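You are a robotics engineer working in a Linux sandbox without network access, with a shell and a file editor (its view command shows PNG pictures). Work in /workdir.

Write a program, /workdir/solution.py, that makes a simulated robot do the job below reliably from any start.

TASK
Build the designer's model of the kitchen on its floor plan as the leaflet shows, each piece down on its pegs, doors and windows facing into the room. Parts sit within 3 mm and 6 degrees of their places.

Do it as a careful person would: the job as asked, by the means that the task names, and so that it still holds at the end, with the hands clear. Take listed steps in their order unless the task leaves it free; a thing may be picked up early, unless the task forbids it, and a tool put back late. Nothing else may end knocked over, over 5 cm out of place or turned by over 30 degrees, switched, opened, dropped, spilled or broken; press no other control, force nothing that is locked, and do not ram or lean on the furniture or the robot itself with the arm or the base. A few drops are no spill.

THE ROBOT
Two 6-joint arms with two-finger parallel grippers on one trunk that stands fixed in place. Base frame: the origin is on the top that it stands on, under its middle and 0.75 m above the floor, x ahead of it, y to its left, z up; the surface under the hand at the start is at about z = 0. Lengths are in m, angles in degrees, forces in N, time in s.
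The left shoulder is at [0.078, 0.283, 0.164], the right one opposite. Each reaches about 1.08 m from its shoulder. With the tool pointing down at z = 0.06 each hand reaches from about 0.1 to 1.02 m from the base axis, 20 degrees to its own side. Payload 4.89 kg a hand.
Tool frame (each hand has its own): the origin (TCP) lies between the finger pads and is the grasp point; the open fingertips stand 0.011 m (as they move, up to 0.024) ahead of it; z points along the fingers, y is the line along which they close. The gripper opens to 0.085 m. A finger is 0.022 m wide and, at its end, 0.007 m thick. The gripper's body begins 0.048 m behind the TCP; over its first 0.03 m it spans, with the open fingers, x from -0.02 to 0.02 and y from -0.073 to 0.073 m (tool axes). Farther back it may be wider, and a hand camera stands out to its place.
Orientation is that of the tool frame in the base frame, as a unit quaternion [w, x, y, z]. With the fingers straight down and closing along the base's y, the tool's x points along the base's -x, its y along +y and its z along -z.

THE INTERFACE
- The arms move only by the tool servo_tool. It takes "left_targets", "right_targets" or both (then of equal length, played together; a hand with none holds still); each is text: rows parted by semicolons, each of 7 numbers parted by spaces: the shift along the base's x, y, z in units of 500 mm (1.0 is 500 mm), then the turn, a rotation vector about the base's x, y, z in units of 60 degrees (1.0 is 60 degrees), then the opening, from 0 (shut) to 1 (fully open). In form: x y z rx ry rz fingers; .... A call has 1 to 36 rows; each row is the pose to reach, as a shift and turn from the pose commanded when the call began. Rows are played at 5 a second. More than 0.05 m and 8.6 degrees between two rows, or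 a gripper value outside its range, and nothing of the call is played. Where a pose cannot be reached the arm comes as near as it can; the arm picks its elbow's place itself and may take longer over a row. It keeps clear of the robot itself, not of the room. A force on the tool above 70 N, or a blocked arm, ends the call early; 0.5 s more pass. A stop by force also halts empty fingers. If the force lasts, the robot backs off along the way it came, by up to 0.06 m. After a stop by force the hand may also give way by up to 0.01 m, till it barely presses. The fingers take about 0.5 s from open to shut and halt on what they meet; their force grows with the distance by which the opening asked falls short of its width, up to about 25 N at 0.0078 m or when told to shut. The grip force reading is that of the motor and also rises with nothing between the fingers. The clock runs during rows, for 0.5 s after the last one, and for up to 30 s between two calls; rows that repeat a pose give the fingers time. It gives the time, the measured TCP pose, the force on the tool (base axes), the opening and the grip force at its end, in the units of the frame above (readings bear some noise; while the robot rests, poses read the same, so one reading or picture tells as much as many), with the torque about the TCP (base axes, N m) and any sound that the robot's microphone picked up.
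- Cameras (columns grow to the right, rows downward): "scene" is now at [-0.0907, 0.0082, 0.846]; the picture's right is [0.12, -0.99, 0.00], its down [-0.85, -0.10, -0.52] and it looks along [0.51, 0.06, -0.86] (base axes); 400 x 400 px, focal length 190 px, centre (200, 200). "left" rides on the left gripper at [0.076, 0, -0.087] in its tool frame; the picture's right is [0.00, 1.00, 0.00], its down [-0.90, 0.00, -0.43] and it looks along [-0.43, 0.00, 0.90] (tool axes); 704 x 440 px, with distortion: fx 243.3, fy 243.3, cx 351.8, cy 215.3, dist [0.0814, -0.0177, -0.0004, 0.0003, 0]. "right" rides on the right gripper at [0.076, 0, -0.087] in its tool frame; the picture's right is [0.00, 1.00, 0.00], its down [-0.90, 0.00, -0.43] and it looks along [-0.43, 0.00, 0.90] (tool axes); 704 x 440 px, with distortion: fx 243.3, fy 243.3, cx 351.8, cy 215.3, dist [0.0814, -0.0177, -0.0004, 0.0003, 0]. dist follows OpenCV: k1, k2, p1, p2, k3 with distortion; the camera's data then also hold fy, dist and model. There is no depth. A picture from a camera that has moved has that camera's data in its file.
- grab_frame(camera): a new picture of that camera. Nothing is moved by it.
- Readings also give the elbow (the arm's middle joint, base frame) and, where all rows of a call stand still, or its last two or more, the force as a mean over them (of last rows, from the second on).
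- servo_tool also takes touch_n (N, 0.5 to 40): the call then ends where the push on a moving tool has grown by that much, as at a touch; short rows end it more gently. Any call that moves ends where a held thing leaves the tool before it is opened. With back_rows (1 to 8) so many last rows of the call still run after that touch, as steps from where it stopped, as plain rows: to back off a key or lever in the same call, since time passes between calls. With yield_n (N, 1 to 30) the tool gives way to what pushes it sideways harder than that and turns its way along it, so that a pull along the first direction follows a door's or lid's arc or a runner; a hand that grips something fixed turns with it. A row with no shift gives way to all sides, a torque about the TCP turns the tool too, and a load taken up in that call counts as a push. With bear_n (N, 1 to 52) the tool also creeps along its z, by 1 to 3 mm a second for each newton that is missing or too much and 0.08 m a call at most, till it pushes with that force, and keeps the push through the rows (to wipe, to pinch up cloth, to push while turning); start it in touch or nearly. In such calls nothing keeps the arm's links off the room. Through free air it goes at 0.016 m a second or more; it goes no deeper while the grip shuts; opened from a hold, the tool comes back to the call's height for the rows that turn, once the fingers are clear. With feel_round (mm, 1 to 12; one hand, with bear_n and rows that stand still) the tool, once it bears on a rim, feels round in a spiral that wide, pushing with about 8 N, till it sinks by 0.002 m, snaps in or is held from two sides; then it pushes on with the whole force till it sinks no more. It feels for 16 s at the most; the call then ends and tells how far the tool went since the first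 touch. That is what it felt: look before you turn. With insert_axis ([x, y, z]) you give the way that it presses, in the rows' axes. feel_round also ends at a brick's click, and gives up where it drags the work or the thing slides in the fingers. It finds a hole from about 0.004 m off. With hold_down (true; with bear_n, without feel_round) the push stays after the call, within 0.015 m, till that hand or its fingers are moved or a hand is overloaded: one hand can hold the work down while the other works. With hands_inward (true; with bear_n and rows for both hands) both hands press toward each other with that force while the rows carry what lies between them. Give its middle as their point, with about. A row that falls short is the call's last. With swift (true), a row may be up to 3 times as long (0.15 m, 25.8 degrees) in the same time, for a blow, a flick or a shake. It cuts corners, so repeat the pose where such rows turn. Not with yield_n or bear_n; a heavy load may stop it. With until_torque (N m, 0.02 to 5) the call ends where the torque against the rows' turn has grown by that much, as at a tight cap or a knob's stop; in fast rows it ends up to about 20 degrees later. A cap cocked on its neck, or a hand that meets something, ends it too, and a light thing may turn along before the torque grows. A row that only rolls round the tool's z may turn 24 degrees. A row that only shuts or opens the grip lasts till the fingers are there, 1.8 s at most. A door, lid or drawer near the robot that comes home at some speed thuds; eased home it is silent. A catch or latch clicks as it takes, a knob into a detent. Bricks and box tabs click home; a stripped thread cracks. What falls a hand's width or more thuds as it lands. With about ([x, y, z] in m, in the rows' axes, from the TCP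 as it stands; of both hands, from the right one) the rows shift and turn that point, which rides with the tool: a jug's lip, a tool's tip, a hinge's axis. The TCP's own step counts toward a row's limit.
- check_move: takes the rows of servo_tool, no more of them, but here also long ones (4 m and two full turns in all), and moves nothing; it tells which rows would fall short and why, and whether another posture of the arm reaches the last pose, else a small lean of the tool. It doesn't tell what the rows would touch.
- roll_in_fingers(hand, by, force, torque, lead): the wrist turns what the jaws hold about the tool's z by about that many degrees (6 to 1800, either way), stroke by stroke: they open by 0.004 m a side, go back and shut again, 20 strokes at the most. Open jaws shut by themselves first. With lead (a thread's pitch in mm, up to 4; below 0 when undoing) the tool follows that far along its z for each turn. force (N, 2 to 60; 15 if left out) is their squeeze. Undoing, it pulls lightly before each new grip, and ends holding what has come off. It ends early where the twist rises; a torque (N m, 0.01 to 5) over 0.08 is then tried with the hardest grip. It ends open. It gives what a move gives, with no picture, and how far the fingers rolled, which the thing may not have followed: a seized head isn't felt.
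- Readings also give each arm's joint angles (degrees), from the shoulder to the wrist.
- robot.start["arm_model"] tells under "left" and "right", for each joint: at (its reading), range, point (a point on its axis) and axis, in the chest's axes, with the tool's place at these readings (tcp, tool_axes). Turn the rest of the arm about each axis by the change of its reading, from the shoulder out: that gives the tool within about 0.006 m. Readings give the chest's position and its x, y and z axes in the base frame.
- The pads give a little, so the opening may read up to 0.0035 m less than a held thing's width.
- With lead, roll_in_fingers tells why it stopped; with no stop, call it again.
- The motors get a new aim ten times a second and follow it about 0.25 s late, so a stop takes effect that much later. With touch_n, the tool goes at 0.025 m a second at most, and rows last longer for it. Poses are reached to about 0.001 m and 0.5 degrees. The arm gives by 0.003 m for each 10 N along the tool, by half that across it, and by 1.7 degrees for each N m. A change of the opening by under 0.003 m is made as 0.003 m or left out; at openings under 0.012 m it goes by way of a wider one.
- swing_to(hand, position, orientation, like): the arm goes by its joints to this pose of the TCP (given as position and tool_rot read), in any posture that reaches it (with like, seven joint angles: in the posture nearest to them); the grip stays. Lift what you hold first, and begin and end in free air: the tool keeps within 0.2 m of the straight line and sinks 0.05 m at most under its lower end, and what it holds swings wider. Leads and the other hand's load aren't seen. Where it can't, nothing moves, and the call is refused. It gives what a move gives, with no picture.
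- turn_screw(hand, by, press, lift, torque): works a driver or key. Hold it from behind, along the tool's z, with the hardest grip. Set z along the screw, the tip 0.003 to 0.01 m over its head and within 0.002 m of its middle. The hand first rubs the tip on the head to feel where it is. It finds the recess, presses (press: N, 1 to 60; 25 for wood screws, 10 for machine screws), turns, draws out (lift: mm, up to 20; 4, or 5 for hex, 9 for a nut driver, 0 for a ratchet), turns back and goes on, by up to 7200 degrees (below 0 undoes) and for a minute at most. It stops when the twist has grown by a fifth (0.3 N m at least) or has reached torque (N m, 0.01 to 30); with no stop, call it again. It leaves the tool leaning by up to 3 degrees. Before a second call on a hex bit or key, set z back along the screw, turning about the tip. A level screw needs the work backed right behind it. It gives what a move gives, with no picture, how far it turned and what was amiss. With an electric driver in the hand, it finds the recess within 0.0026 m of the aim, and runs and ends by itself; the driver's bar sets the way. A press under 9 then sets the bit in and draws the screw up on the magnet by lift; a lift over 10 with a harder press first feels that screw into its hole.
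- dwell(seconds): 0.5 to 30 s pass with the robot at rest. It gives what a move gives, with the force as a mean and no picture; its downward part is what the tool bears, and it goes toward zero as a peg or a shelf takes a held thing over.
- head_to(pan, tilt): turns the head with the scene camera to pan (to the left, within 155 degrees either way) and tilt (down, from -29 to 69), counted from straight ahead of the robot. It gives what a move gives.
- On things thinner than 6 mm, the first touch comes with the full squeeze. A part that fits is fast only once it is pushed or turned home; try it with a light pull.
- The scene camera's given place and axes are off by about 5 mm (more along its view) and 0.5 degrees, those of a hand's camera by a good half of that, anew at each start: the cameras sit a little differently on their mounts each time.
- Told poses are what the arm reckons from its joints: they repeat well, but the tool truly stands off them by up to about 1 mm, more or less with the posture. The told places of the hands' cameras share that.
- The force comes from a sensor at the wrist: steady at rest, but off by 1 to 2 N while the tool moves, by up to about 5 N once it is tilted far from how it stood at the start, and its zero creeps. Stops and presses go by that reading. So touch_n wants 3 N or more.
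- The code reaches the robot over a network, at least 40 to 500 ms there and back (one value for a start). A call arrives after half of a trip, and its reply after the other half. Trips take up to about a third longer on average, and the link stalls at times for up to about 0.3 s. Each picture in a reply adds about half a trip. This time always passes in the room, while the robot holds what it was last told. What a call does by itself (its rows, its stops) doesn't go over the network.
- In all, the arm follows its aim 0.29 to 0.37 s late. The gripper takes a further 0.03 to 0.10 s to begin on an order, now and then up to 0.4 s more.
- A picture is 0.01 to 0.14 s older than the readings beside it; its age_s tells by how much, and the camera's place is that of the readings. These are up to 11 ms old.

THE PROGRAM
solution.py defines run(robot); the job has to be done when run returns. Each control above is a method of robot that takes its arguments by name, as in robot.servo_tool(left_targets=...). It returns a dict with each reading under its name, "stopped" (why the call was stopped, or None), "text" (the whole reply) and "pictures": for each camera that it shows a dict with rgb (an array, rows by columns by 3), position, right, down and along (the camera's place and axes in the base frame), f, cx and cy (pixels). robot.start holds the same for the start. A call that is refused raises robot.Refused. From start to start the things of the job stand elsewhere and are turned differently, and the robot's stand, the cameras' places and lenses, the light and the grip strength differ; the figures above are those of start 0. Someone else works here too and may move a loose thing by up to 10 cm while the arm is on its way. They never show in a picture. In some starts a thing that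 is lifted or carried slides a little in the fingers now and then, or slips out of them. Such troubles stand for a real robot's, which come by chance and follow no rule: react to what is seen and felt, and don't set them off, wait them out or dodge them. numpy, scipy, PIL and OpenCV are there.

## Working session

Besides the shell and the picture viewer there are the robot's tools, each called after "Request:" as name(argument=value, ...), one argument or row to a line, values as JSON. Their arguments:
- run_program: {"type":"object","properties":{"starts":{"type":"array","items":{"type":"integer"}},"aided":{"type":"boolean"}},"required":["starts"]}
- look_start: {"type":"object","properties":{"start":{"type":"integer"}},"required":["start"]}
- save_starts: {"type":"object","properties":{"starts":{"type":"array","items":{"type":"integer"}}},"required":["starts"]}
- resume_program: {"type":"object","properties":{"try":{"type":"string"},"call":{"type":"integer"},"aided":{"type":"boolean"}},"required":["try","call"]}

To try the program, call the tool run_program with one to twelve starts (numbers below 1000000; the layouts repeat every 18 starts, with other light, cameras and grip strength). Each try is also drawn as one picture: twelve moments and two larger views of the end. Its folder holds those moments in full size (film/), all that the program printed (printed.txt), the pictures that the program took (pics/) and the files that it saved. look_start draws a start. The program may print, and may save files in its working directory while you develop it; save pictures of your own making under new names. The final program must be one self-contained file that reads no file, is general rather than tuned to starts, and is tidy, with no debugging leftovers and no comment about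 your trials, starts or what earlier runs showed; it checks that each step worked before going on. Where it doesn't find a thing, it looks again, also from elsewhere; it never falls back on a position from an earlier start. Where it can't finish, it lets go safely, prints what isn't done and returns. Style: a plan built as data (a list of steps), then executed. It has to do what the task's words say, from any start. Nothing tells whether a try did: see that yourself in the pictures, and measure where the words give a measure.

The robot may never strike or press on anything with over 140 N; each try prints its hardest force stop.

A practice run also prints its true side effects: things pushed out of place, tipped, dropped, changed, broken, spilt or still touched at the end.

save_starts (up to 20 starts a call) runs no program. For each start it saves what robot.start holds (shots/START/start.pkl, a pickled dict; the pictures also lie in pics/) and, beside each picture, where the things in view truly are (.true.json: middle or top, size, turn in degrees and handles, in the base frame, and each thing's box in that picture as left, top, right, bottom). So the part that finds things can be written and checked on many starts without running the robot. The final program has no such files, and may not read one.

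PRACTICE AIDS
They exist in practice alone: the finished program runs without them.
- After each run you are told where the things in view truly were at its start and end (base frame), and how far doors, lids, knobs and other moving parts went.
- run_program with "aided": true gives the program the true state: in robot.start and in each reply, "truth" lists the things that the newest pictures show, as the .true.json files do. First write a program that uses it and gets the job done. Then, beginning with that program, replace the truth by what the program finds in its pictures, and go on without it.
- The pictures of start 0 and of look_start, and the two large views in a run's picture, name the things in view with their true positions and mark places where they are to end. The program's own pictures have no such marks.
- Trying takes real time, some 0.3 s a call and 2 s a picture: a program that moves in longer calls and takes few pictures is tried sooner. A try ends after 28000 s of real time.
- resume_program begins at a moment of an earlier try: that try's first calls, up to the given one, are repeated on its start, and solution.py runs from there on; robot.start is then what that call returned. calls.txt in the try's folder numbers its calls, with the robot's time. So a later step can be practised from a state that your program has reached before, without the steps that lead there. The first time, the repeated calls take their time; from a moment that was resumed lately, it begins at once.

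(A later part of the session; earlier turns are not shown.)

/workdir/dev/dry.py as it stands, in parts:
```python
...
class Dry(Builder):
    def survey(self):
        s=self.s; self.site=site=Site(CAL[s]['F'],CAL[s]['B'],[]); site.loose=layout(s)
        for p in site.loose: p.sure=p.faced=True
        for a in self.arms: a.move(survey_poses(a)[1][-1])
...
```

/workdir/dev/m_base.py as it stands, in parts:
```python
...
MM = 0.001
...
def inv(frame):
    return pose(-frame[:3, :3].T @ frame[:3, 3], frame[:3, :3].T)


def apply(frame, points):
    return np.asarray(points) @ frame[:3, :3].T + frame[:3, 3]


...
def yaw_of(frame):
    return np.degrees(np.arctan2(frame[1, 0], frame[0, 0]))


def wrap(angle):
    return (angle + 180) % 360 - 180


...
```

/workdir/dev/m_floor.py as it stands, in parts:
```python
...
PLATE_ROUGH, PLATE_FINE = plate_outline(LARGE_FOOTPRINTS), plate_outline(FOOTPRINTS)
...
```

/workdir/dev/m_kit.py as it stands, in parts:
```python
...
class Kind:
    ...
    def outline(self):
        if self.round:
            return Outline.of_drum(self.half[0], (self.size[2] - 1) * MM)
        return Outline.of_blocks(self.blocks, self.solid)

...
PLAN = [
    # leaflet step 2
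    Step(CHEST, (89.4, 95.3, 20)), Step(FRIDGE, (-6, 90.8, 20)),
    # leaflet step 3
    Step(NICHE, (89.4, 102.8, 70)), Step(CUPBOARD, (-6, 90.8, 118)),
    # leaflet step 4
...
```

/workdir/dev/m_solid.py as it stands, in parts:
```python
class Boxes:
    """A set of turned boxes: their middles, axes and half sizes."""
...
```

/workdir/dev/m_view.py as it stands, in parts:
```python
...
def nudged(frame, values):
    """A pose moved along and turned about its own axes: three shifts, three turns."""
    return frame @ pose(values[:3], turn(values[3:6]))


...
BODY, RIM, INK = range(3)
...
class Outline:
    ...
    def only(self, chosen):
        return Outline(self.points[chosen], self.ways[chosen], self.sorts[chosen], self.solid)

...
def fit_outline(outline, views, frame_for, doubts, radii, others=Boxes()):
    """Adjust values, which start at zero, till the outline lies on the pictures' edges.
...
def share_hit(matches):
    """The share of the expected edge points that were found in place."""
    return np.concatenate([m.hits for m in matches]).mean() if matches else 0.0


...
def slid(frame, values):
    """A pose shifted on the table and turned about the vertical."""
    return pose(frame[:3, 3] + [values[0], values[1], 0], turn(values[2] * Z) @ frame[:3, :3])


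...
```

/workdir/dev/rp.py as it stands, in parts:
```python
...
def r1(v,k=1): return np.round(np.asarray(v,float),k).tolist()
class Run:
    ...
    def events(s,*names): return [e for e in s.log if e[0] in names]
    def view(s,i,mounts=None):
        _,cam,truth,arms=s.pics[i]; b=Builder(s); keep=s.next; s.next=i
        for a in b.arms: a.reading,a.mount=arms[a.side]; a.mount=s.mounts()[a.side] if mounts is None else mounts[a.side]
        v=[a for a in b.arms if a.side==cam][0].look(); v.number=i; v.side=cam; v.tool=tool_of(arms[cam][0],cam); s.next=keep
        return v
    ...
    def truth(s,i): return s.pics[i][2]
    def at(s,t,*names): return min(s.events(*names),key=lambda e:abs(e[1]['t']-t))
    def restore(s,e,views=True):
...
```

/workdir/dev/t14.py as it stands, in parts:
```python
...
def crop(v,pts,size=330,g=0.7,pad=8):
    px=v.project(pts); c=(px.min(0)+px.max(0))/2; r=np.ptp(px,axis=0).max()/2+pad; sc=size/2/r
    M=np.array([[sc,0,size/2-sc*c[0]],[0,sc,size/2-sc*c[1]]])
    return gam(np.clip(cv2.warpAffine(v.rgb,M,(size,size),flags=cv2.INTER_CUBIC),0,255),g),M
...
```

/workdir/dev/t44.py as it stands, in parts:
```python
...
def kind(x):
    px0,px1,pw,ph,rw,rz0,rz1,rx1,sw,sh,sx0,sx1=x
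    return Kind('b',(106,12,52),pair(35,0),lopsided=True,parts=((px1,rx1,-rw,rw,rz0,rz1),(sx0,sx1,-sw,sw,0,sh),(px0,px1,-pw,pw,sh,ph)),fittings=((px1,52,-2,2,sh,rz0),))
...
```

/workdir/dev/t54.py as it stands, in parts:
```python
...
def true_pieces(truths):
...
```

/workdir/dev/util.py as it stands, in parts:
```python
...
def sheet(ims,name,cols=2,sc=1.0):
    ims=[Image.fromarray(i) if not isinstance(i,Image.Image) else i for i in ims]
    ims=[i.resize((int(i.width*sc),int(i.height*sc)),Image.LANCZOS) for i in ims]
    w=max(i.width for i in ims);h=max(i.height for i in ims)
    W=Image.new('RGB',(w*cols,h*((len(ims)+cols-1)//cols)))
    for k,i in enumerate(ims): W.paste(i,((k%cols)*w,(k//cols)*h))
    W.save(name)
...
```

View /workdir/o.png

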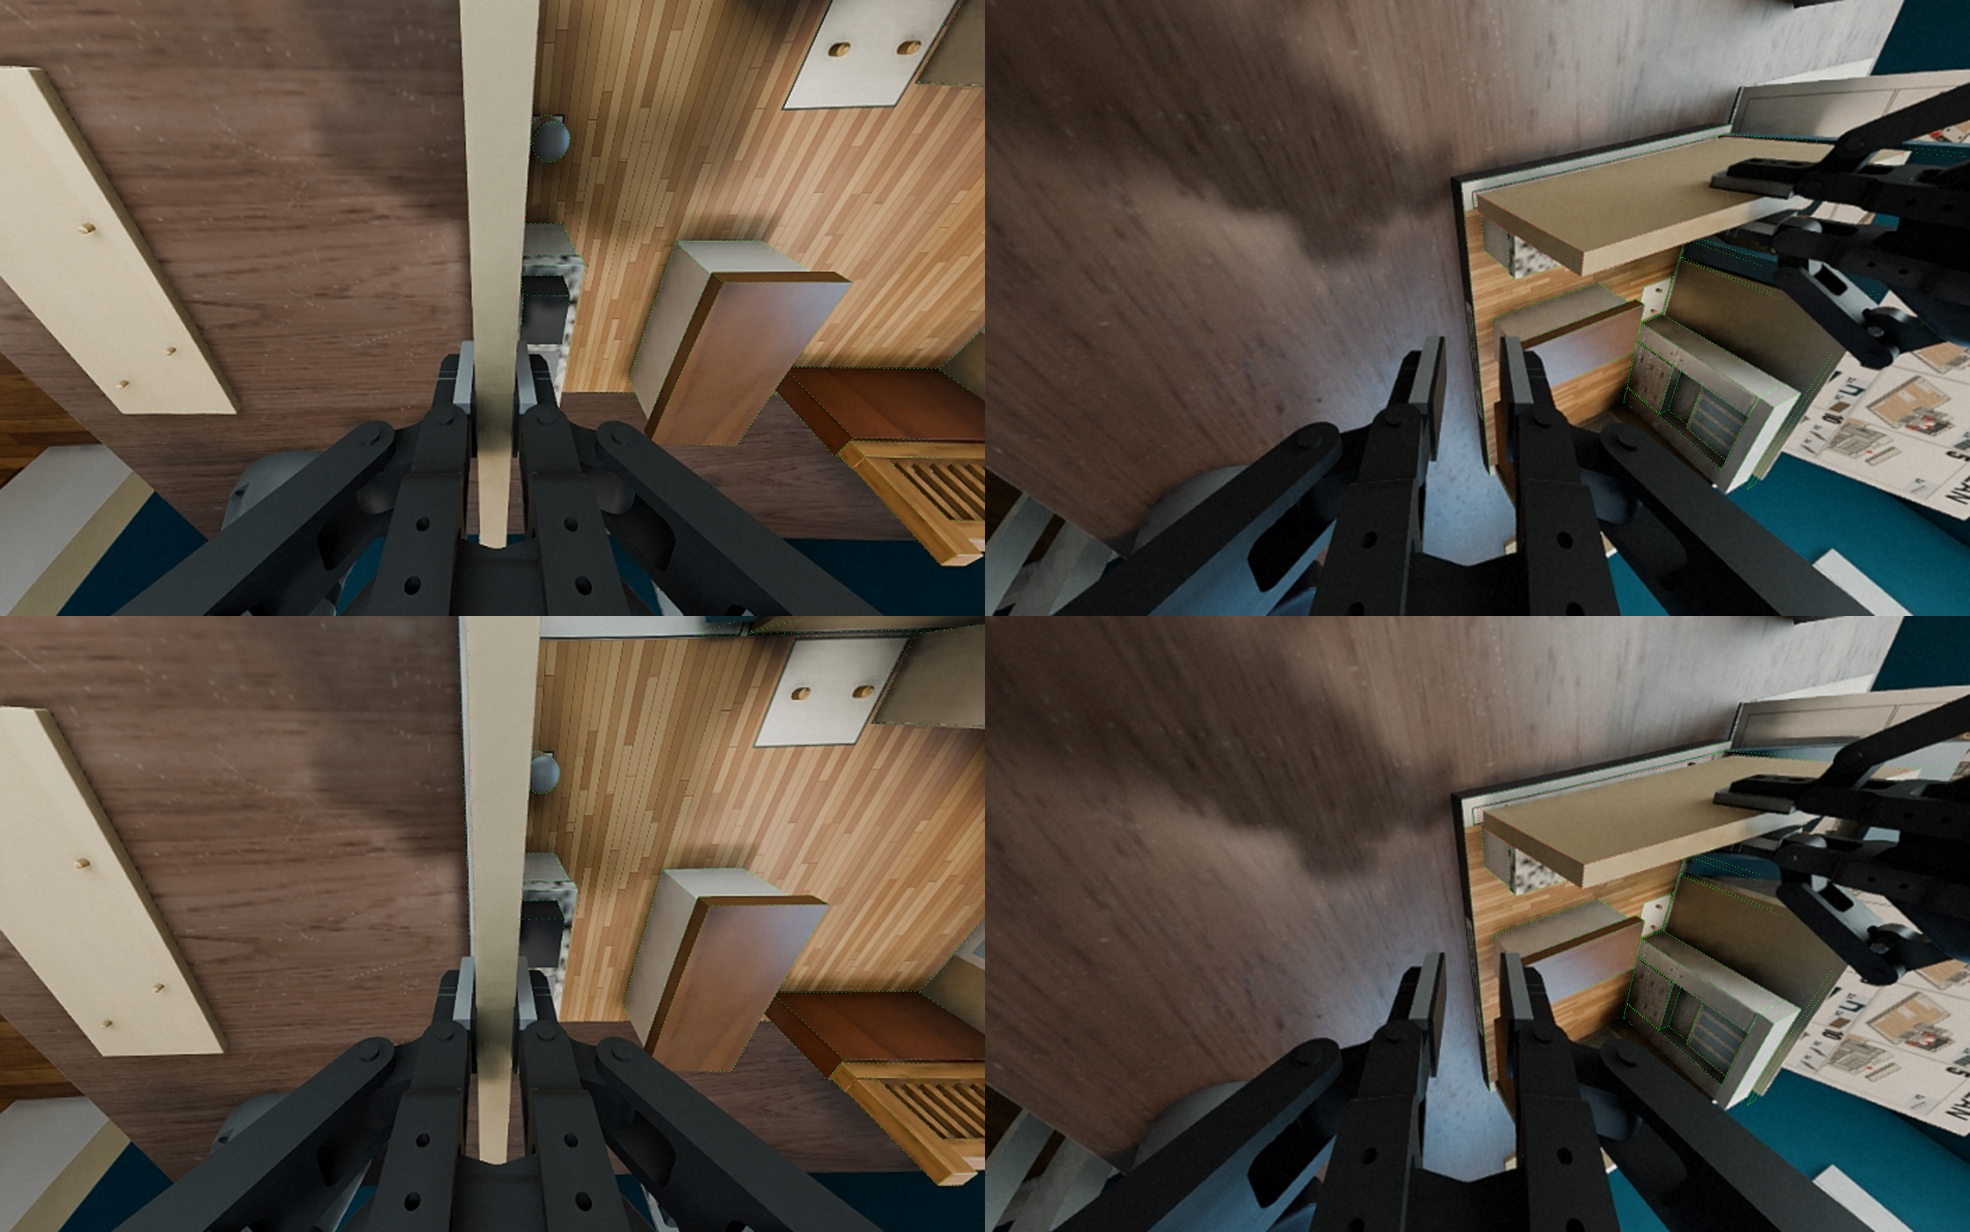

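```bash
cd /workdir; cat > dev/t56.py <<'EOF'
from rp import *
R=Run('017_start0')
for e in R.log:
    if e[0]!='pic' and 1490<e[1]['t']<1700:
        a=e[1]['arms']; r=a['right']['reading']; l=a['left']['reading']
        print(e[0],round(e[1]['t']),e[1]['pic'],'R',r1(r['right_position'],3),r1(r['right_tool_rot'],2),r1(r['right_joint angles'],0),r1(r['right_contact_force'],0),'L',r1(l['left_position'],2))
EOF
python dev/t56.py; awk '$2>1530 && $2<1640' runs/017_start0/calls.txt
```

```text
note 1491 187 R [0.44, -0.42, 0.32] [-0.0, -0.0, 1.0, 0.0] [-21.0, -19.0, 0.0, 109.0, 90.0, 90.0, -21.0] [-0.0, -1.0, -1.0] L [0.5, -0.2, 0.16]
detect 1491 187 R [0.44, -0.42, 0.32] [-0.0, -0.0, 1.0, 0.0] [-21.0, -19.0, 0.0, 109.0, 90.0, 90.0, -21.0] [-0.0, -1.0, -1.0] L [0.5, -0.2, 0.16]
detect 1491 187 R [0.44, -0.42, 0.32] [-0.0, -0.0, 1.0, 0.0] [-21.0, -19.0, 0.0, 109.0, 90.0, 90.0, -21.0] [-0.0, -1.0, -1.0] L [0.5, -0.2, 0.16]
note 1525 188 R [0.077, -0.1, 0.169] [0.08, 0.0, 1.0, 0.0] [70.0, -24.0, 0.0, 136.0, 116.0, 99.0, 69.0] [-0.0, -1.0, 1.0] L [0.44, 0.42, 0.32]
note 1536 189 R [0.123, -0.1, 0.17] [0.0, 1.0, -0.0, -0.08] [49.0, -22.0, 0.0, 132.0, 104.0, 83.0, -132.0] [0.0, -1.0, -1.0] L [0.44, 0.42, 0.32]
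detect 1536 189 R [0.123, -0.1, 0.17] [0.0, 1.0, -0.0, -0.08] [49.0, -22.0, 0.0, 132.0, 104.0, 83.0, -132.0] [0.0, -1.0, -1.0] L [0.44, 0.42, 0.32]
examine 1536 189 R [0.123, -0.1, 0.17] [0.0, 1.0, -0.0, -0.08] [49.0, -22.0, 0.0, 132.0, 104.0, 83.0, -132.0] [0.0, -1.0, -1.0] L [0.44, 0.42, 0.32]
note 1549 190 R [-0.075, -0.088, 0.118] [-0.1, 0.85, -0.49, -0.18] [79.0, -25.0, 0.0, 153.0, 146.0, 75.0, -39.0] [-1.0, -1.0, 0.0] L [0.44, 0.42, 0.32]
mend 1562 190 R [-0.167, -0.094, 0.152] [0.29, -0.15, 0.94, 0.08] [125.0, 0.0, 0.0, 125.0, 118.0, 124.0, 110.0] [9.0, -1.0, 7.0] L [0.44, 0.42, 0.32]
examine 1562 190 R [-0.167, -0.094, 0.152] [0.29, -0.15, 0.94, 0.08] [125.0, 0.0, 0.0, 125.0, 118.0, 124.0, 110.0] [9.0, -1.0, 7.0] L [0.44, 0.42, 0.32]
note 1573 191 R [-0.076, -0.089, 0.118] [-0.1, 0.85, -0.49, -0.18] [79.0, -25.0, 0.0, 153.0, 146.0, 75.0, -39.0] [-1.0, -1.0, -0.0] L [0.44, 0.42, 0.32]
mend 1586 191 R [-0.168, -0.094, 0.151] [0.3, -0.16, 0.94, 0.08] [126.0, 1.0, 0.0, 124.0, 117.0, 125.0, 109.0] [10.0, 9.0, 68.0] L [0.44, 0.42, 0.32]
examine 1586 191 R [-0.168, -0.094, 0.151] [0.3, -0.16, 0.94, 0.08] [126.0, 1.0, 0.0, 124.0, 117.0, 125.0, 109.0] [10.0, 9.0, 68.0] L [0.44, 0.42, 0.32]
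note 1597 192 R [-0.075, -0.089, 0.118] [-0.1, 0.85, -0.49, -0.18] [79.0, -25.0, 0.0, 153.0, 146.0, 75.0, -39.0] [-1.0, -0.0, -0.0] L [0.44, 0.42, 0.32]
mend 1609 192 R [-0.166, -0.094, 0.152] [0.29, -0.15, 0.94, 0.08] [125.0, 1.0, 0.0, 124.0, 117.0, 125.0, 110.0] [9.0, -1.0, 7.0] L [0.44, 0.42, 0.32]
examine 1609 192 R [-0.166, -0.094, 0.152] [0.29, -0.15, 0.94, 0.08] [125.0, 1.0, 0.0, 124.0, 117.0, 125.0, 110.0] [9.0, -1.0, 7.0] L [0.44, 0.42, 0.32]
note 1620 193 R [-0.075, -0.089, 0.118] [-0.1, 0.85, -0.49, -0.18] [78.0, -25.0, 0.0, 153.0, 146.0, 75.0, -39.0] [-0.0, 1.0, 0.0] L [0.44, 0.42, 0.32]
mend 1632 193 R [-0.166, -0.097, 0.159] [0.28, -0.15, 0.94, 0.1] [125.0, -2.0, 0.0, 126.0, 120.0, 124.0, 109.0] [10.0, -6.0, 11.0] L [0.44, 0.42, 0.32]
examine 1632 193 R [-0.166, -0.097, 0.159] [0.28, -0.15, 0.94, 0.1] [125.0, -2.0, 0.0, 126.0, 120.0, 124.0, 109.0] [10.0, -6.0, 11.0] L [0.44, 0.42, 0.32]
note 1643 194 R [-0.075, -0.089, 0.118] [-0.1, 0.85, -0.49, -0.18] [78.0, -25.0, 0.0, 153.0, 146.0, 75.0, -39.0] [-1.0, -0.0, 0.0] L [0.44, 0.42, 0.32]
mend 1655 194 R [-0.165, -0.097, 0.157] [0.28, -0.15, 0.94, 0.1] [125.0, -1.0, 0.0, 126.0, 120.0, 124.0, 109.0] [1.0, -0.0, 3.0] L [0.44, 0.42, 0.32]
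examine 1655 194 R [-0.165, -0.097, 0.157] [0.28, -0.15, 0.94, 0.1] [125.0, -1.0, 0.0, 126.0, 120.0, 124.0, 109.0] [1.0, -0.0, 3.0] L [0.44, 0.42, 0.32]
note 1666 195 R [-0.075, -0.089, 0.118] [-0.11, 0.85, -0.49, -0.18] [78.0, -25.0, 0.0, 153.0, 146.0, 75.0, -39.0] [-1.0, 0.0, -1.0] L [0.44, 0.42, 0.32]
mend 1678 195 R [-0.169, -0.095, 0.153] [0.29, -0.15, 0.94, 0.09] [126.0, 0.0, 0.0, 125.0, 119.0, 125.0, 109.0] [1.0, 0.0, 6.0] L [0.44, 0.42, 0.32]
examine 1678 195 R [-0.169, -0.095, 0.153] [0.29, -0.15, 0.94, 0.09] [126.0, 0.0, 0.0, 125.0, 119.0, 125.0, 109.0] [1.0, 0.0, 6.0] L [0.44, 0.42, 0.32]
note 1689 196 R [-0.075, -0.089, 0.118] [-0.1, 0.85, -0.49, -0.18] [79.0, -25.0, 0.0, 153.0, 146.0, 75.0, -39.0] [-1.0, -0.0, 0.0] L [0.44, 0.42, 0.32]
675 1532.8 s servo_tool
676 1534.6 s servo_tool
677 1536.0 s servo_tool
678 1536.4 s grab_frame
679 1544.0 s servo_tool
680 1547.2 s servo_tool
681 1549.4 s servo_tool
682 1549.8 s grab_frame
683 1553.4 s servo_tool
684 1557.8 s servo_tool
685 1560.4 s servo_tool
686 1561.8 s servo_tool
687 1564.8 s servo_tool
688 1566.2 s servo_tool
689 1570.6 s servo_tool
690 1572.8 s servo_tool
691 1573.1 s grab_frame
692 1576.6 s servo_tool
693 1581.1 s servo_tool
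694 1583.7 s servo_tool
695 1585.7 s servo_tool
696 1588.7 s servo_tool
697 1590.1 s servo_tool
698 1594.5 s servo_tool
699 1596.7 s servo_tool
700 1597.2 s grab_frame
701 1600.7 s servo_tool
702 1605.1 s servo_tool
703 1607.6 s servo_tool
704 1609.1 s servo_tool
705 1612.4 s servo_tool
706 1613.8 s servo_tool
707 1618.2 s servo_tool
708 1620.4 s servo_tool
709 1620.8 s grab_frame
710 1624.3 s servo_tool
711 1628.7 s servo_tool
712 1630.6 s servo_tool
713 1631.9 s servo_tool
714 1634.9 s servo_tool
715 1636.3 s servo_tool
```

View /workdir/runs/017_start0/film.png

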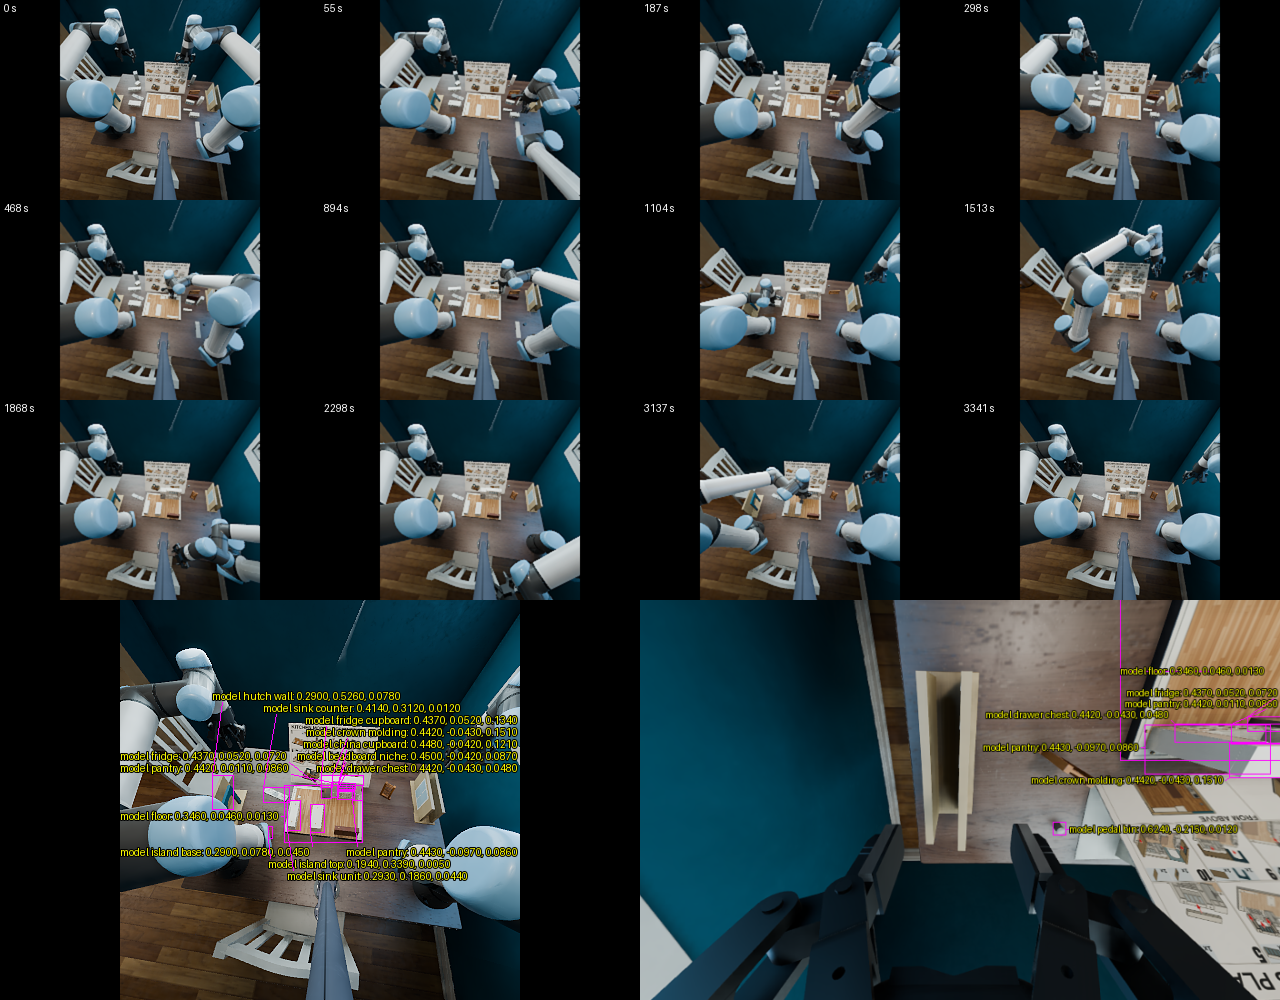

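```bash
cd /workdir; ls runs/007_start3 runs/007_start3/film; cat > dev/t57.py <<'EOF'
from rp import *
ims=[]
for s in range(18):
    f=sorted(glob.glob(f'/workdir/runs/{"007" if s<9 else "008"}_start{s}/film/*.png'))
    ims.append(Image.open(f[0]).convert('RGB'))
print(ims[0].size)
sheet(ims,'/workdir/o.png',6,330/ims[0].width)
EOF
python dev/t57.py
```

```text
runs/007_start3:
calls.txt
film.png
printed.txt
solution.py
survey.pklls: cannot access 'runs/007_start3/film': No such file or directory
Traceback (most recent call last):
  File "/workdir/dev/t57.py", line 5, in <module>
    ims.append(Image.open(f[0]).convert('RGB'))
                          ~^^^
IndexError: list index out of range
```

View /workdir/o.png

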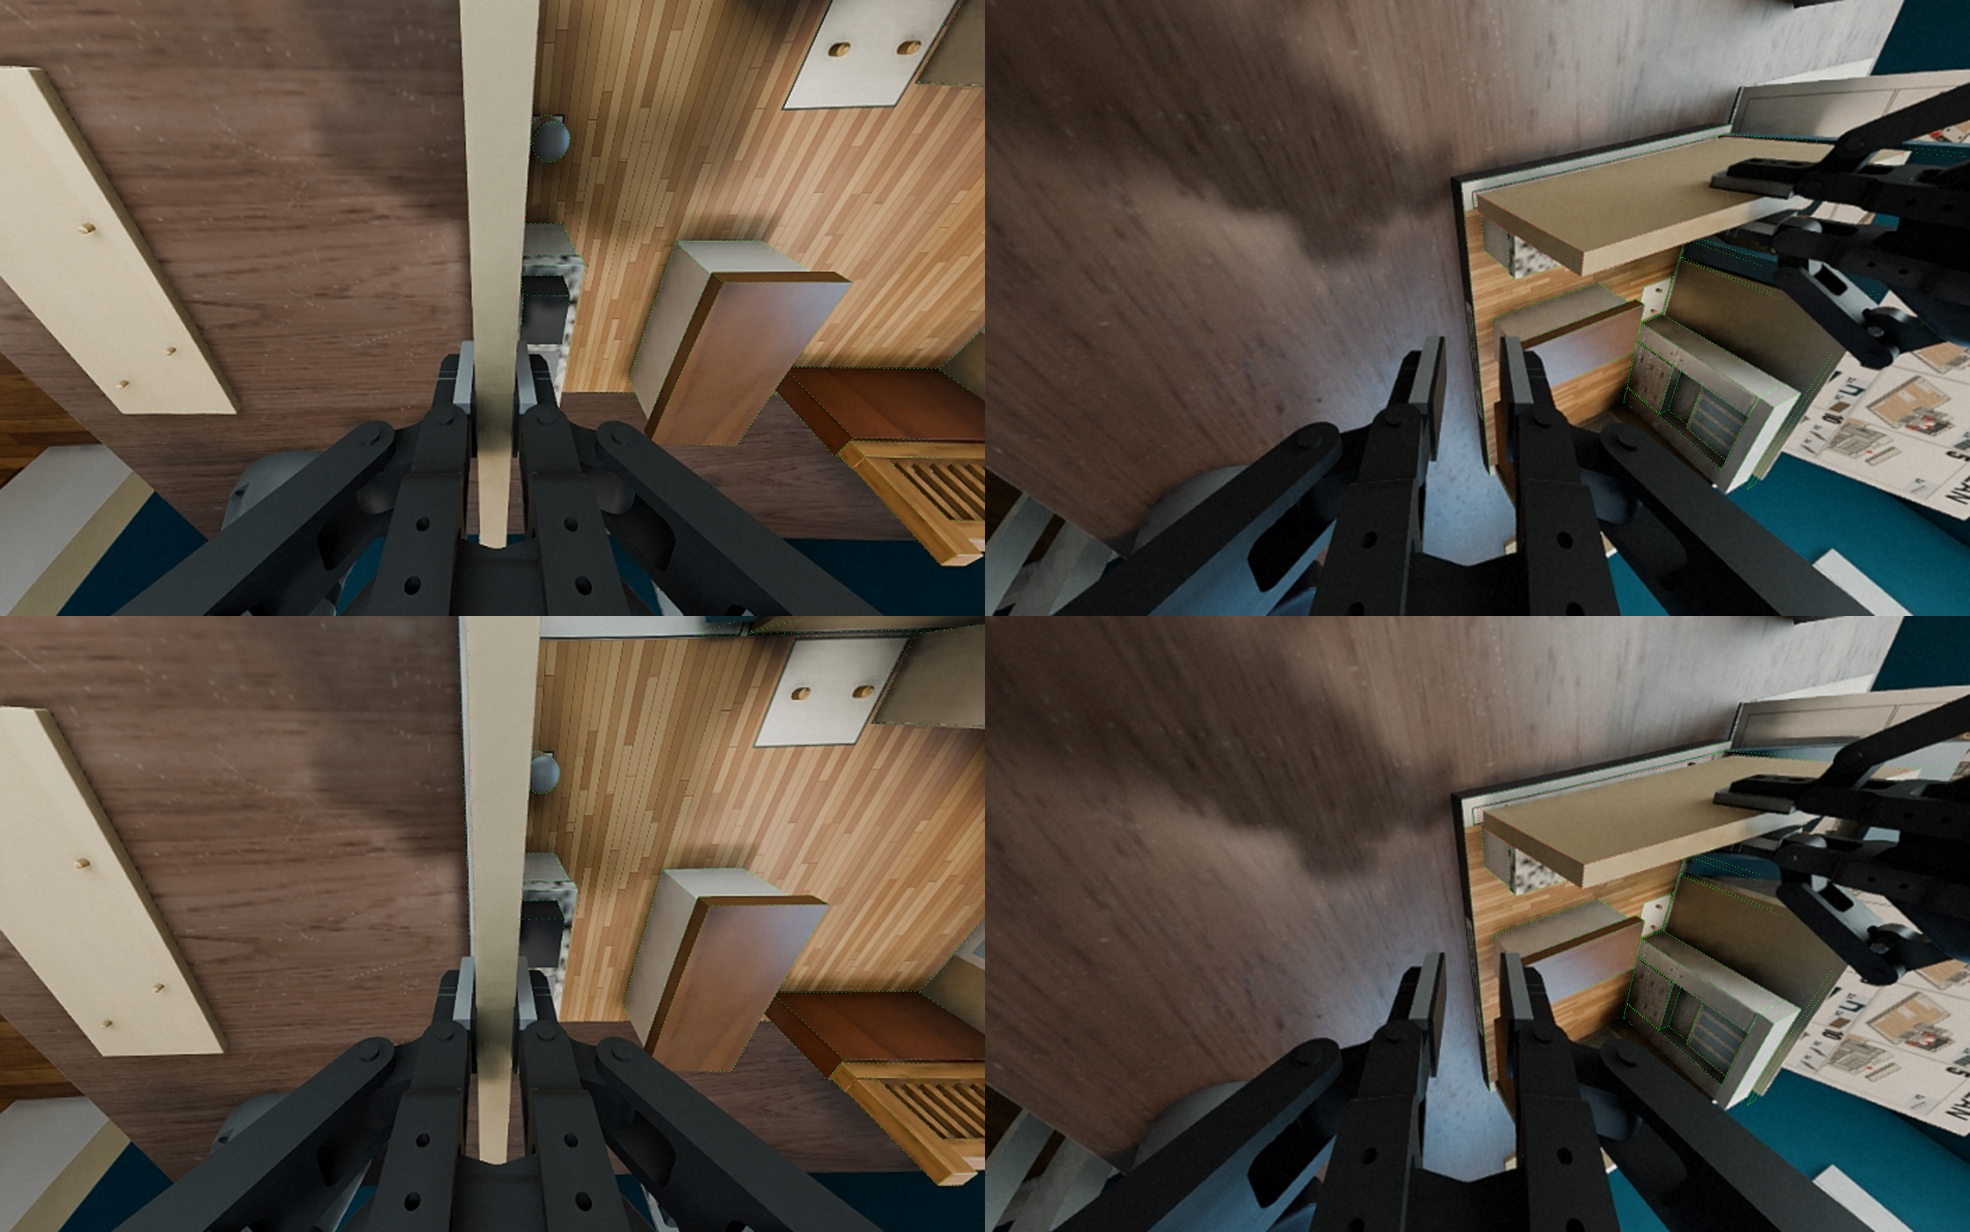

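```bash
cd /workdir; cat > dev/t57.py <<'EOF'
from rp import *
ims=[]
for s in range(18):
    ims.append(Image.open(f'/workdir/runs/{"007" if s<9 else "008"}_start{s}/film.png').convert('RGB').crop((120,600,520,1000)))
sheet(ims,'/workdir/o.png',6,0.7)
for s in range(18):
    T=truth(survey(s)); 
    print(s,[(n[:6],r1(t['centre'],2),t['yaw']) for (n,_),t in T.items() if t['centre'][0]<0.12 or abs(t['centre'][1])>0.55 or t['centre'][0]>0.68])
EOF
python dev/t57.py
```

```text
0 []
1 []
2 []
3 [('crown ', [0.1, -0.23, 0.01], -10.0)]
4 []
5 [('pantry', [0.36, -0.58, 0.07], 90.0)]
6 [('crown ', [0.11, -0.26, 0.01], -154.0)]
7 [('china ', [0.11, -0.17, 0.02], -83.0)]
8 []
9 []
10 []
11 [('crown ', [-0.04, -0.3, 0.01], -22.0), ('island', [0.1, 0.26, 0.0], 8.0), ('pedal ', [0.08, -0.3, 0.01], 105.0)]
12 []
13 [('microw', [0.09, -0.28, 0.01], 162.0), ('window', [0.44, -0.56, 0.06], -96.0)]
14 [('pedal ', [0.03, -0.15, 0.01], -125.0)]
15 []
16 [('drawer', [0.03, -0.22, 0.03], 140.0)]
17 []
```

View /workdir/o.png

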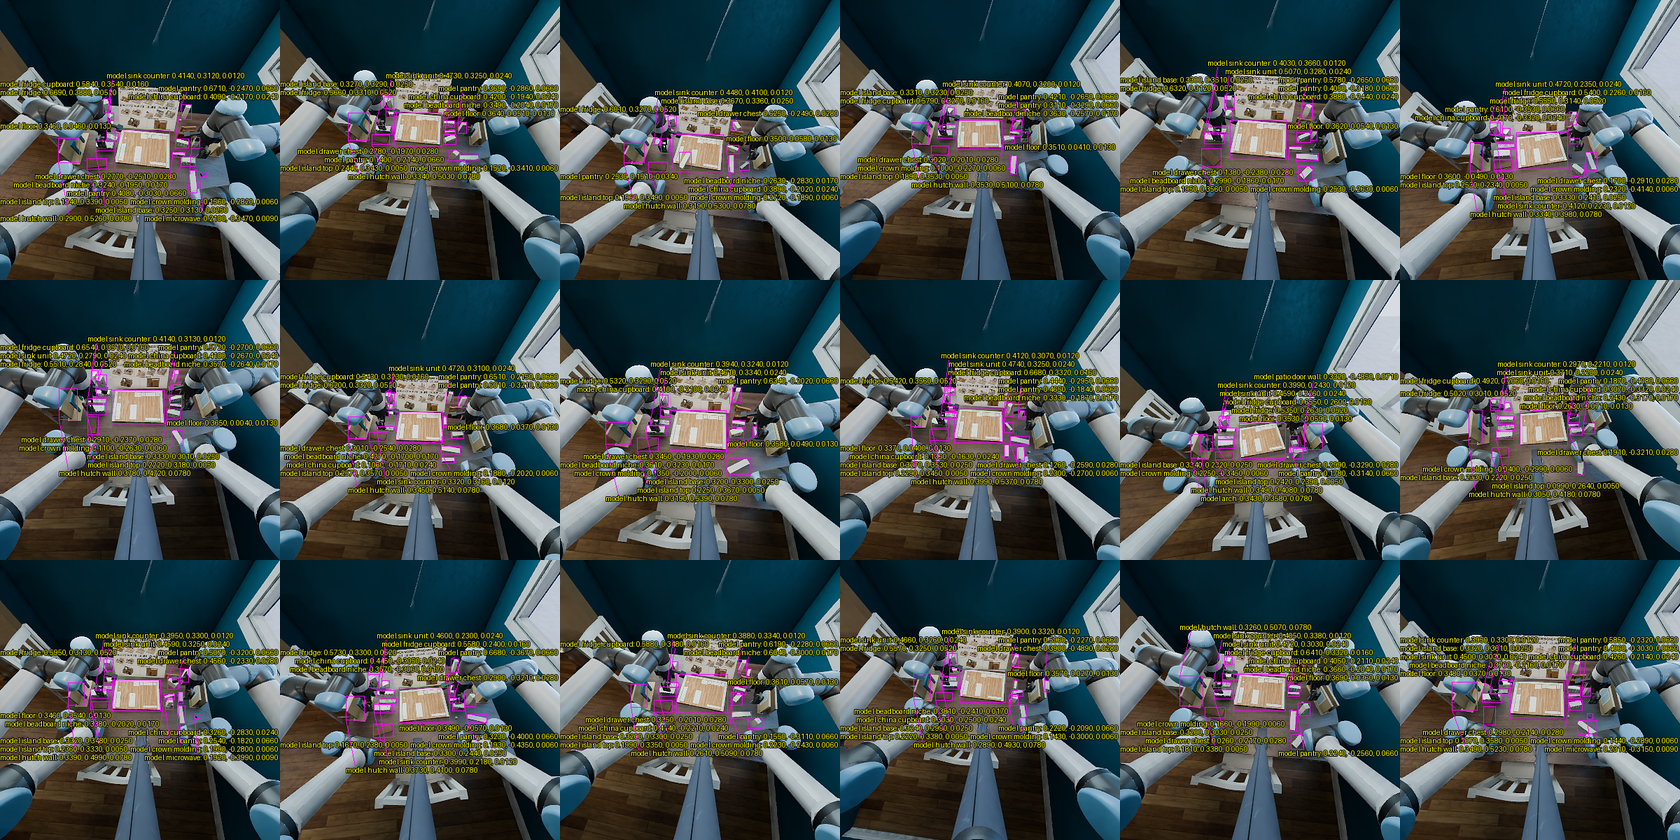

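```bash
cd /workdir; cat > dev/t58.py <<'EOF'
from t54 import *
def cal2(views,floor,scale):
    doubts=[3*MM,3*MM,1]+[3*MM]*3+[0.5]*3+[scale]
    def as_seen(values,view):
        f=view.camera@inv(nudged(view.camera,values[3:9]))@slid(floor,values)
        return f@np.diag([1+values[9],1+values[9],1,1])
    values,cov,m=fit_outline(PLATE_FINE,views,as_seen,doubts,(3,2,1.5,1.5),others)
    return values,share_hit(m)
for name in sys.argv[1:]:
    R=Run(name); b=R.restore(R.events('mend')[0]); site=b.site
    ps,fl=true_pieces([R.truth(i) for i in range(20)]); others=Boxes()
    whole=functools.reduce(lambda a,b:a+b,[p.kind.outline.at(p.pose) for p in ps])
    print(name)
    for side in 'right','left':
        vs=[v for v in site.views if v.side==side]
        def as_seen(val,view): return view.camera@inv(nudged(view.camera,val))
        val,cov,m=fit_outline(whole,vs,as_seen,[4*MM]*3+[.5]*3,(4,3,2,1.5,1.5),site.leaflet)
        for sc in 1e-6,0.01:
            v2,sh=cal2(vs,site.floor,sc); d=val-v2[3:9]
            _,_,mm=fit_outline(whole,vs,lambda _,view:as_seen(v2[3:9],view),[1e-6]*6,(1.5,),site.leaflet)
            print(' ',side,'left',r1(d[:3]/MM),r1(d[3:],2),'scale %.4f share %.2f pieces %.2f (best %.2f)'%(v2[9],sh,share_hit(mm),share_hit(m)),r1(v2[:2]/MM),r1(v2[2],2))
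EOF
python dev/t58.py 017_start{0,1,2,5,11,12}
```

```text
017_start0
  right left [-0.2, -1.6, 1.1] [-0.17, 0.1, 0.02] scale -0.0000 share 0.92 pieces 0.81 (best 0.83) [-0.0, 0.4] -0.5
  right left [-0.2, -0.5, 0.2] [-0.04, 0.09, 0.05] scale -0.0051 share 0.99 pieces 0.83 (best 0.83) [-0.1, 0.1] -0.47
  left left [0.4, -2.7, 0.2] [-0.36, -0.04, 0.12] scale -0.0000 share 0.96 pieces 0.79 (best 0.81) [0.0, -0.5] -0.34
  left left [0.1, -1.7, -0.2] [-0.24, -0.0, 0.13] scale -0.0037 share 0.98 pieces 0.80 (best 0.81) [0.1, -0.4] -0.35
017_start1
  right left [0.4, -0.8, 0.9] [-0.06, -0.06, -0.03] scale -0.0000 share 0.93 pieces 0.91 (best 0.94) [0.1, 0.2] -0.14
  right left [0.1, 0.3, 0.1] [0.04, 0.01, -0.07] scale -0.0046 share 0.98 pieces 0.93 (best 0.94) [-0.0, -0.4] -0.22
  left left [0.3, -0.2, 0.4] [0.01, -0.1, -0.05] scale -0.0000 share 0.95 pieces 0.88 (best 0.92) [-0.0, -0.5] -0.14
  left left [-0.1, 0.8, -0.0] [0.13, -0.02, -0.04] scale -0.0044 share 0.99 pieces 0.91 (best 0.92) [-0.0, -0.3] -0.17
017_start2
  right left [-0.4, -0.2, 1.8] [0.03, -0.0, 0.23] scale -0.0000 share 0.85 pieces 0.66 (best 0.84) [-0.2, -0.2] 0.17
  right left [-0.7, 0.4, 0.4] [0.06, 0.12, -0.0] scale -0.0058 share 0.98 pieces 0.84 (best 0.84) [-0.0, -0.8] -0.08
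  left left [0.7, -1.4, 0.7] [-0.18, -0.12, 0.04] scale -0.0000 share 0.92 pieces 0.83 (best 0.88) [-0.2, -0.3] 0.01
  left left [0.3, 0.0, 0.0] [-0.01, -0.05, 0.05] scale -0.0049 share 0.97 pieces 0.87 (best 0.88) [-0.1, -0.2] 0.0
017_start5
  right left [-0.5, -0.2, 0.6] [0.01, 0.13, 0.02] scale -0.0000 share 0.96 pieces 0.85 (best 0.88) [-0.4, 0.4] -0.46
  right left [-0.5, 0.5, 0.1] [0.1, 0.11, 0.02] scale -0.0045 share 0.98 pieces 0.88 (best 0.88) [-0.2, 0.2] -0.51
  left left [-0.8, -2.3, 0.6] [-0.3, 0.13, 0.11] scale -0.0000 share 0.89 pieces 0.75 (best 0.80) [-0.5, -0.7] -0.48
  left left [-0.2, -1.8, -0.2] [-0.32, 0.04, 0.03] scale -0.0053 share 0.96 pieces 0.80 (best 0.80) [-0.6, -0.2] -0.53
017_start11
  right left [-0.0, -0.4, 0.4] [-0.05, -0.01, 0.03] scale -0.0000 share 0.97 pieces 0.87 (best 0.88) [-0.3, 1.2] -0.05
  right left [0.1, 0.2, -0.2] [0.03, -0.02, -0.0] scale -0.0038 share 0.99 pieces 0.89 (best 0.88) [-0.1, 1.3] -0.08
  left left [0.0, -0.3, 0.7] [-0.03, 0.01, -0.01] scale -0.0000 share 0.98 pieces 0.90 (best 0.92) [-0.2, -0.0] -0.14
  left left [0.1, 0.4, 0.1] [0.04, -0.01, 0.03] scale -0.0032 share 0.99 pieces 0.91 (best 0.92) [0.0, 0.3] -0.09
017_start12
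  right left [0.1, -0.3, 1.3] [-0.02, 0.06, -0.21] scale -0.0000 share 0.83 pieces 0.68 (best 0.86) [0.0, -0.3] -0.16
  right left [0.2, 0.1, -0.3] [-0.01, 0.01, -0.05] scale -0.0060 share 0.99 pieces 0.87 (best 0.86) [-0.3, -0.5] 0.03
  left left [-0.1, -0.4, 0.4] [-0.01, 0.0, -0.06] scale -0.0000 share 0.94 pieces 0.89 (best 0.90) [-0.2, -0.3] 0.07
  left left [-0.4, 0.9, -0.1] [0.14, 0.04, -0.02] scale -0.0050 share 0.99 pieces 0.91 (best 0.90) [-0.2, -0.2] 0.06
```

```bash
cd /workdir; cat > dev/t59.py <<'EOF'
from rp import *
acc={}
for name in sys.argv[1:]:
    R=Run(name)
    for e in R.events('stands'):
        d=e[1]; tr=R.truth(d['pic']-1); P=[];Q=[];N=[]
        for i in d['built']:
            st=PLAN[i]; c=apply(d['floor'],np.array(st.at)*MM)
            tt=[t for t in tr if t['name'].endswith(st.kind.name) and np.linalg.norm(t['centre'][:2]-c[:2])<0.006]
            if tt: P.append(st.at[:2]); Q.append(np.array(tt[0]['centre'][:2])/MM); N.append(i)
        fl=[t for t in tr if t['name'].endswith('floor')]
        if len(P)<5 or not fl: continue
        P=np.array(P)@[1,1j]; Q=np.array(Q)@[1,1j]; o=np.array(fl[0]['centre'][:2])@[1,1j]/MM
        k=((Q-o)*P.conj()).sum()/(abs(P)**2).sum(); 
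        res=(Q-o)/(k/abs(k))-P
        for i,r in zip(N,res): acc.setdefault(i,[]).append(r)
        print(name,round(d['t']),len(P),'scale %.4f'%abs(k),'yaw diff %.2f'%wrap(np.degrees(np.angle(k))-yaw_of(d['floor'])),'origin',r1([o.real-d['floor'][0,3]/MM,o.imag-d['floor'][1,3]/MM]))
for i,r in sorted(acc.items()): print(PLAN[i].kind.name,PLAN[i].at,len(r),np.round(np.mean(r),1))
EOF
python dev/t59.py 017_start{0,1,12}
```

```text
017_start0 741 5 scale 1.0004 yaw diff -0.74 origin [1.2, 1.5]
017_start0 837 6 scale 1.0038 yaw diff -0.46 origin [1.4, 1.2]
017_start0 907 7 scale 1.0006 yaw diff -0.44 origin [1.7, 1.1]
017_start0 963 8 scale 1.0008 yaw diff -0.53 origin [0.7, 1.7]
017_start0 1062 8 scale 1.0015 yaw diff -0.30 origin [-0.3, -0.5]
017_start0 1141 9 scale 1.0016 yaw diff -0.57 origin [-0.7, 1.3]
017_start0 1227 10 scale 1.0015 yaw diff -0.64 origin [-1.5, 1.6]
017_start0 3151 10 scale 1.0015 yaw diff -0.43 origin [0.6, 0.9]
017_start0 3151 10 scale 1.0015 yaw diff -0.43 origin [0.6, 0.9]
017_start0 3151 10 scale 1.0015 yaw diff -0.43 origin [0.6, 0.9]
017_start1 566 5 scale 0.9987 yaw diff 0.20 origin [-0.4, -0.6]
017_start1 679 6 scale 1.0008 yaw diff 0.37 origin [-0.6, -0.6]
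017_start1 780 6 scale 1.0008 yaw diff 0.39 origin [-1.6, 0.9]
017_start1 872 7 scale 1.0005 yaw diff -0.35 origin [-0.9, 0.3]
017_start1 970 8 scale 1.0004 yaw diff -0.15 origin [-0.8, 1.3]
017_start1 1064 8 scale 1.0004 yaw diff 0.43 origin [-1.0, 0.6]
017_start1 1130 9 scale 1.0002 yaw diff 0.44 origin [-0.5, 0.1]
017_start1 1202 10 scale 0.9996 yaw diff -0.24 origin [-0.7, 0.9]
017_start1 1269 11 scale 0.9994 yaw diff 0.34 origin [0.7, 0.5]
017_start1 1323 12 scale 0.9990 yaw diff 0.35 origin [0.0, 1.2]
017_start1 1390 12 scale 0.9990 yaw diff -0.01 origin [0.1, 0.9]
017_start1 1504 13 scale 0.9997 yaw diff -0.05 origin [-1.1, 0.3]
017_start1 1784 12 scale 0.9990 yaw diff 0.45 origin [-1.3, 0.3]
017_start1 2374 9 scale 1.0008 yaw diff 0.44 origin [0.3, -0.2]
017_start1 2418 9 scale 1.0008 yaw diff -0.04 origin [-0.3, -0.7]
017_start1 2418 9 scale 1.0008 yaw diff -0.04 origin [-0.3, -0.7]
017_start1 2418 9 scale 1.0008 yaw diff -0.04 origin [-0.3, -0.7]
017_start1 2418 9 scale 1.0008 yaw diff -0.04 origin [-0.3, -0.7]
017_start1 2418 9 scale 1.0008 yaw diff -0.04 origin [-0.3, -0.7]
017_start1 2418 9 scale 1.0008 yaw diff -0.04 origin [-0.3, -0.7]
017_start1 2452 9 scale 1.0008 yaw diff -0.04 origin [-0.3, -0.7]
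017_start1 2452 9 scale 1.0008 yaw diff -0.04 origin [-0.3, -0.7]
017_start1 2477 9 scale 1.0008 yaw diff -0.04 origin [-0.3, -0.7]
017_start1 2477 9 scale 1.0008 yaw diff -0.04 origin [-0.3, -0.7]
017_start12 432 5 scale 0.9977 yaw diff -0.21 origin [0.7, 0.4]
017_start12 492 6 scale 0.9975 yaw diff 0.07 origin [0.8, 0.1]
017_start12 545 7 scale 0.9989 yaw diff 0.03 origin [0.6, -0.0]
017_start12 611 7 scale 1.0014 yaw diff -0.00 origin [-0.2, 0.5]
017_start12 611 7 scale 1.0014 yaw diff -0.00 origin [-0.2, 0.5]
drawer chest (89.4, 95.3, 20) 39 (0.2+0.1j)
fridge (-6, 90.8, 20) 15 (0.6-0j)
beadboard niche (89.4, 102.8, 70) 39 (-0.2+0.2j)
fridge cupboard (-6, 90.8, 118) 15 (0.4-0j)
pantry (35, 95.3, 20) 39 (0.2+0.3j)
china cupboard (89.4, 100.8, 97) 37 (-0.5-0.2j)
pantry (143.9, 95.3, 20) 35 (0.1+0.2j)
crown molding (89.4, 95.3, 145) 30 (0.2+0.4j)
island base (-32.8, -55.2, 20) 26 (-0.5+0.3j)
sink unit (-140.6, -51.2, 20) 13 (0.4-0.1j)
island top (-32.8, -55.2, 63) 18 (-0.7+0.4j)
sink counter (-140.6, -51.2, 61) 6 (0.5+0.1j)
pedal bin (-139.8, 61.8, 20) 15 (-0.2+0.3j)
microwave (-142.6, -3.2, 71) 4 (0.4+0j)
arch (-113.3, 119, 20) 1 (-0.1+0.7j)
hutch wall (59.3, 119, 20) 1 (0.3+0.2j)
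```

```bash
cd /workdir; cat > dev/t60.py <<'EOF'
from t54 import *
ink=PLATE_FINE.only(PLATE_FINE.sorts==INK); rim=PLATE_FINE.only(PLATE_FINE.sorts==RIM)
for name in sys.argv[1:]:
    R=Run(name); b=R.restore(R.events('mend')[0]); site=b.site
    ps,fl=true_pieces([R.truth(i) for i in range(20)])
    whole=functools.reduce(lambda a,b:a+b,[p.kind.outline.at(p.pose) for p in ps])
    for side in 'right','left':
        vs=[v for v in site.views if v.side==side]
        for lab,o in ('ink',ink),('rim',rim):
            def as_seen(values,view):
                f=view.camera@inv(nudged(view.camera,values[3:9]))@slid(site.floor,values)
                return f@np.diag([1+values[9],1+values[10],1,1])
            values,cov,m=fit_outline(o,vs,as_seen,[3*MM,3*MM,1]+[3*MM]*3+[0.5]*3+[.01,.01],(3,2,1.5,1.5))
            if lab=='ink':
                for v in vs: v.camera=nudged(v.camera,values[3:9])
            print(name,side,lab,'%.2f'%share_hit(m),r1(values[9:]*[178,131],2),r1(values[9:],4),r1(values[:2]/MM),r1(values[3:6]/MM),end=' | ')
        print()
EOF
python dev/t60.py 017_start{0,1,2,5,11,12}
```

```text
017_start0 right ink 0.98 [-0.85, -0.87] [-0.0048, -0.0067] [-0.1, 0.1] [0.3, -0.4, 1.7] | 017_start0 right rim 1.00 [-1.08, -1.01] [-0.0061, -0.0077] [-0.1, 0.1] [0.1, -0.1, -0.2] | 
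017_start0 left ink 0.98 [-0.56, -0.63] [-0.0032, -0.0048] [0.1, -0.4] [-0.2, 0.3, 1.4] | 017_start0 left rim 0.99 [-0.64, -0.7] [-0.0036, -0.0054] [0.1, -0.5] [-0.1, -0.5, -0.3] | 
017_start1 right ink 0.98 [-0.7, -0.86] [-0.0039, -0.0066] [-0.0, -0.4] [0.2, -0.5, 1.6] | 017_start1 right rim 1.00 [-0.74, -0.88] [-0.0041, -0.0068] [0.0, -0.2] [-0.1, 0.2, -0.2] | 
017_start1 left ink 0.98 [-0.71, -0.73] [-0.004, -0.0055] [-0.0, -0.3] [0.0, -0.4, 1.3] | 017_start1 left rim 1.00 [-0.76, -0.86] [-0.0043, -0.0066] [-0.0, -0.4] [0.0, 0.1, -0.0] | 
017_start2 right ink 0.98 [-0.93, -1.01] [-0.0052, -0.0077] [-0.1, -0.8] [0.1, -0.5, 1.8] | 017_start2 right rim 0.98 [-1.12, -1.09] [-0.0063, -0.0083] [-0.1, -0.7] [0.2, -0.1, -0.3] | 
017_start2 left ink 0.98 [-0.8, -0.87] [-0.0045, -0.0066] [-0.1, -0.2] [-0.0, -0.6, 1.5] | 017_start2 left rim 0.96 [-0.94, -1.01] [-0.0053, -0.0077] [-0.1, -0.2] [-0.0, 0.2, -0.1] | 
017_start5 right ink 0.99 [-0.56, -0.81] [-0.0032, -0.0062] [-0.3, 0.3] [0.3, -0.7, 1.3] | 017_start5 right rim 1.00 [-0.82, -0.97] [-0.0046, -0.0074] [-0.2, 0.2] [-0.2, -0.2, 0.0] | 
017_start5 left ink 0.98 [-0.78, -0.95] [-0.0044, -0.0073] [-0.7, -0.3] [-0.1, -0.3, 1.7] | 017_start5 left rim 1.00 [-0.59, -0.79] [-0.0033, -0.006] [-0.6, -0.5] [0.0, -0.2, -0.5] | 
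017_start11 right ink 0.99 [-0.64, -0.75] [-0.0036, -0.0058] [0.0, 1.3] [-0.1, -0.6, 1.1] | 017_start11 right rim 1.00 [-0.87, -0.87] [-0.0049, -0.0066] [-0.1, 1.4] [0.0, -0.1, -0.1] | 
017_start11 left ink 0.99 [-0.51, -0.69] [-0.0029, -0.0053] [0.2, 0.3] [-0.2, -0.6, 1.0] | 017_start11 left rim 1.00 [-0.63, -0.78] [-0.0035, -0.006] [0.0, 0.3] [0.1, 0.2, -0.2] | 
017_start12 right ink 0.98 [-1.06, -0.88] [-0.0059, -0.0067] [-0.3, -0.6] [0.1, -0.5, 1.7] | 017_start12 right rim 1.00 [-0.95, -0.87] [-0.0053, -0.0067] [-0.3, -0.4] [-0.1, 0.3, -0.1] | 
017_start12 left ink 0.99 [-0.81, -0.86] [-0.0046, -0.0066] [-0.2, -0.2] [0.2, -0.8, 1.4] | 017_start12 left rim 1.00 [-0.93, -0.97] [-0.0052, -0.0074] [-0.2, -0.2] [0.0, 0.1, -0.1] | 
```

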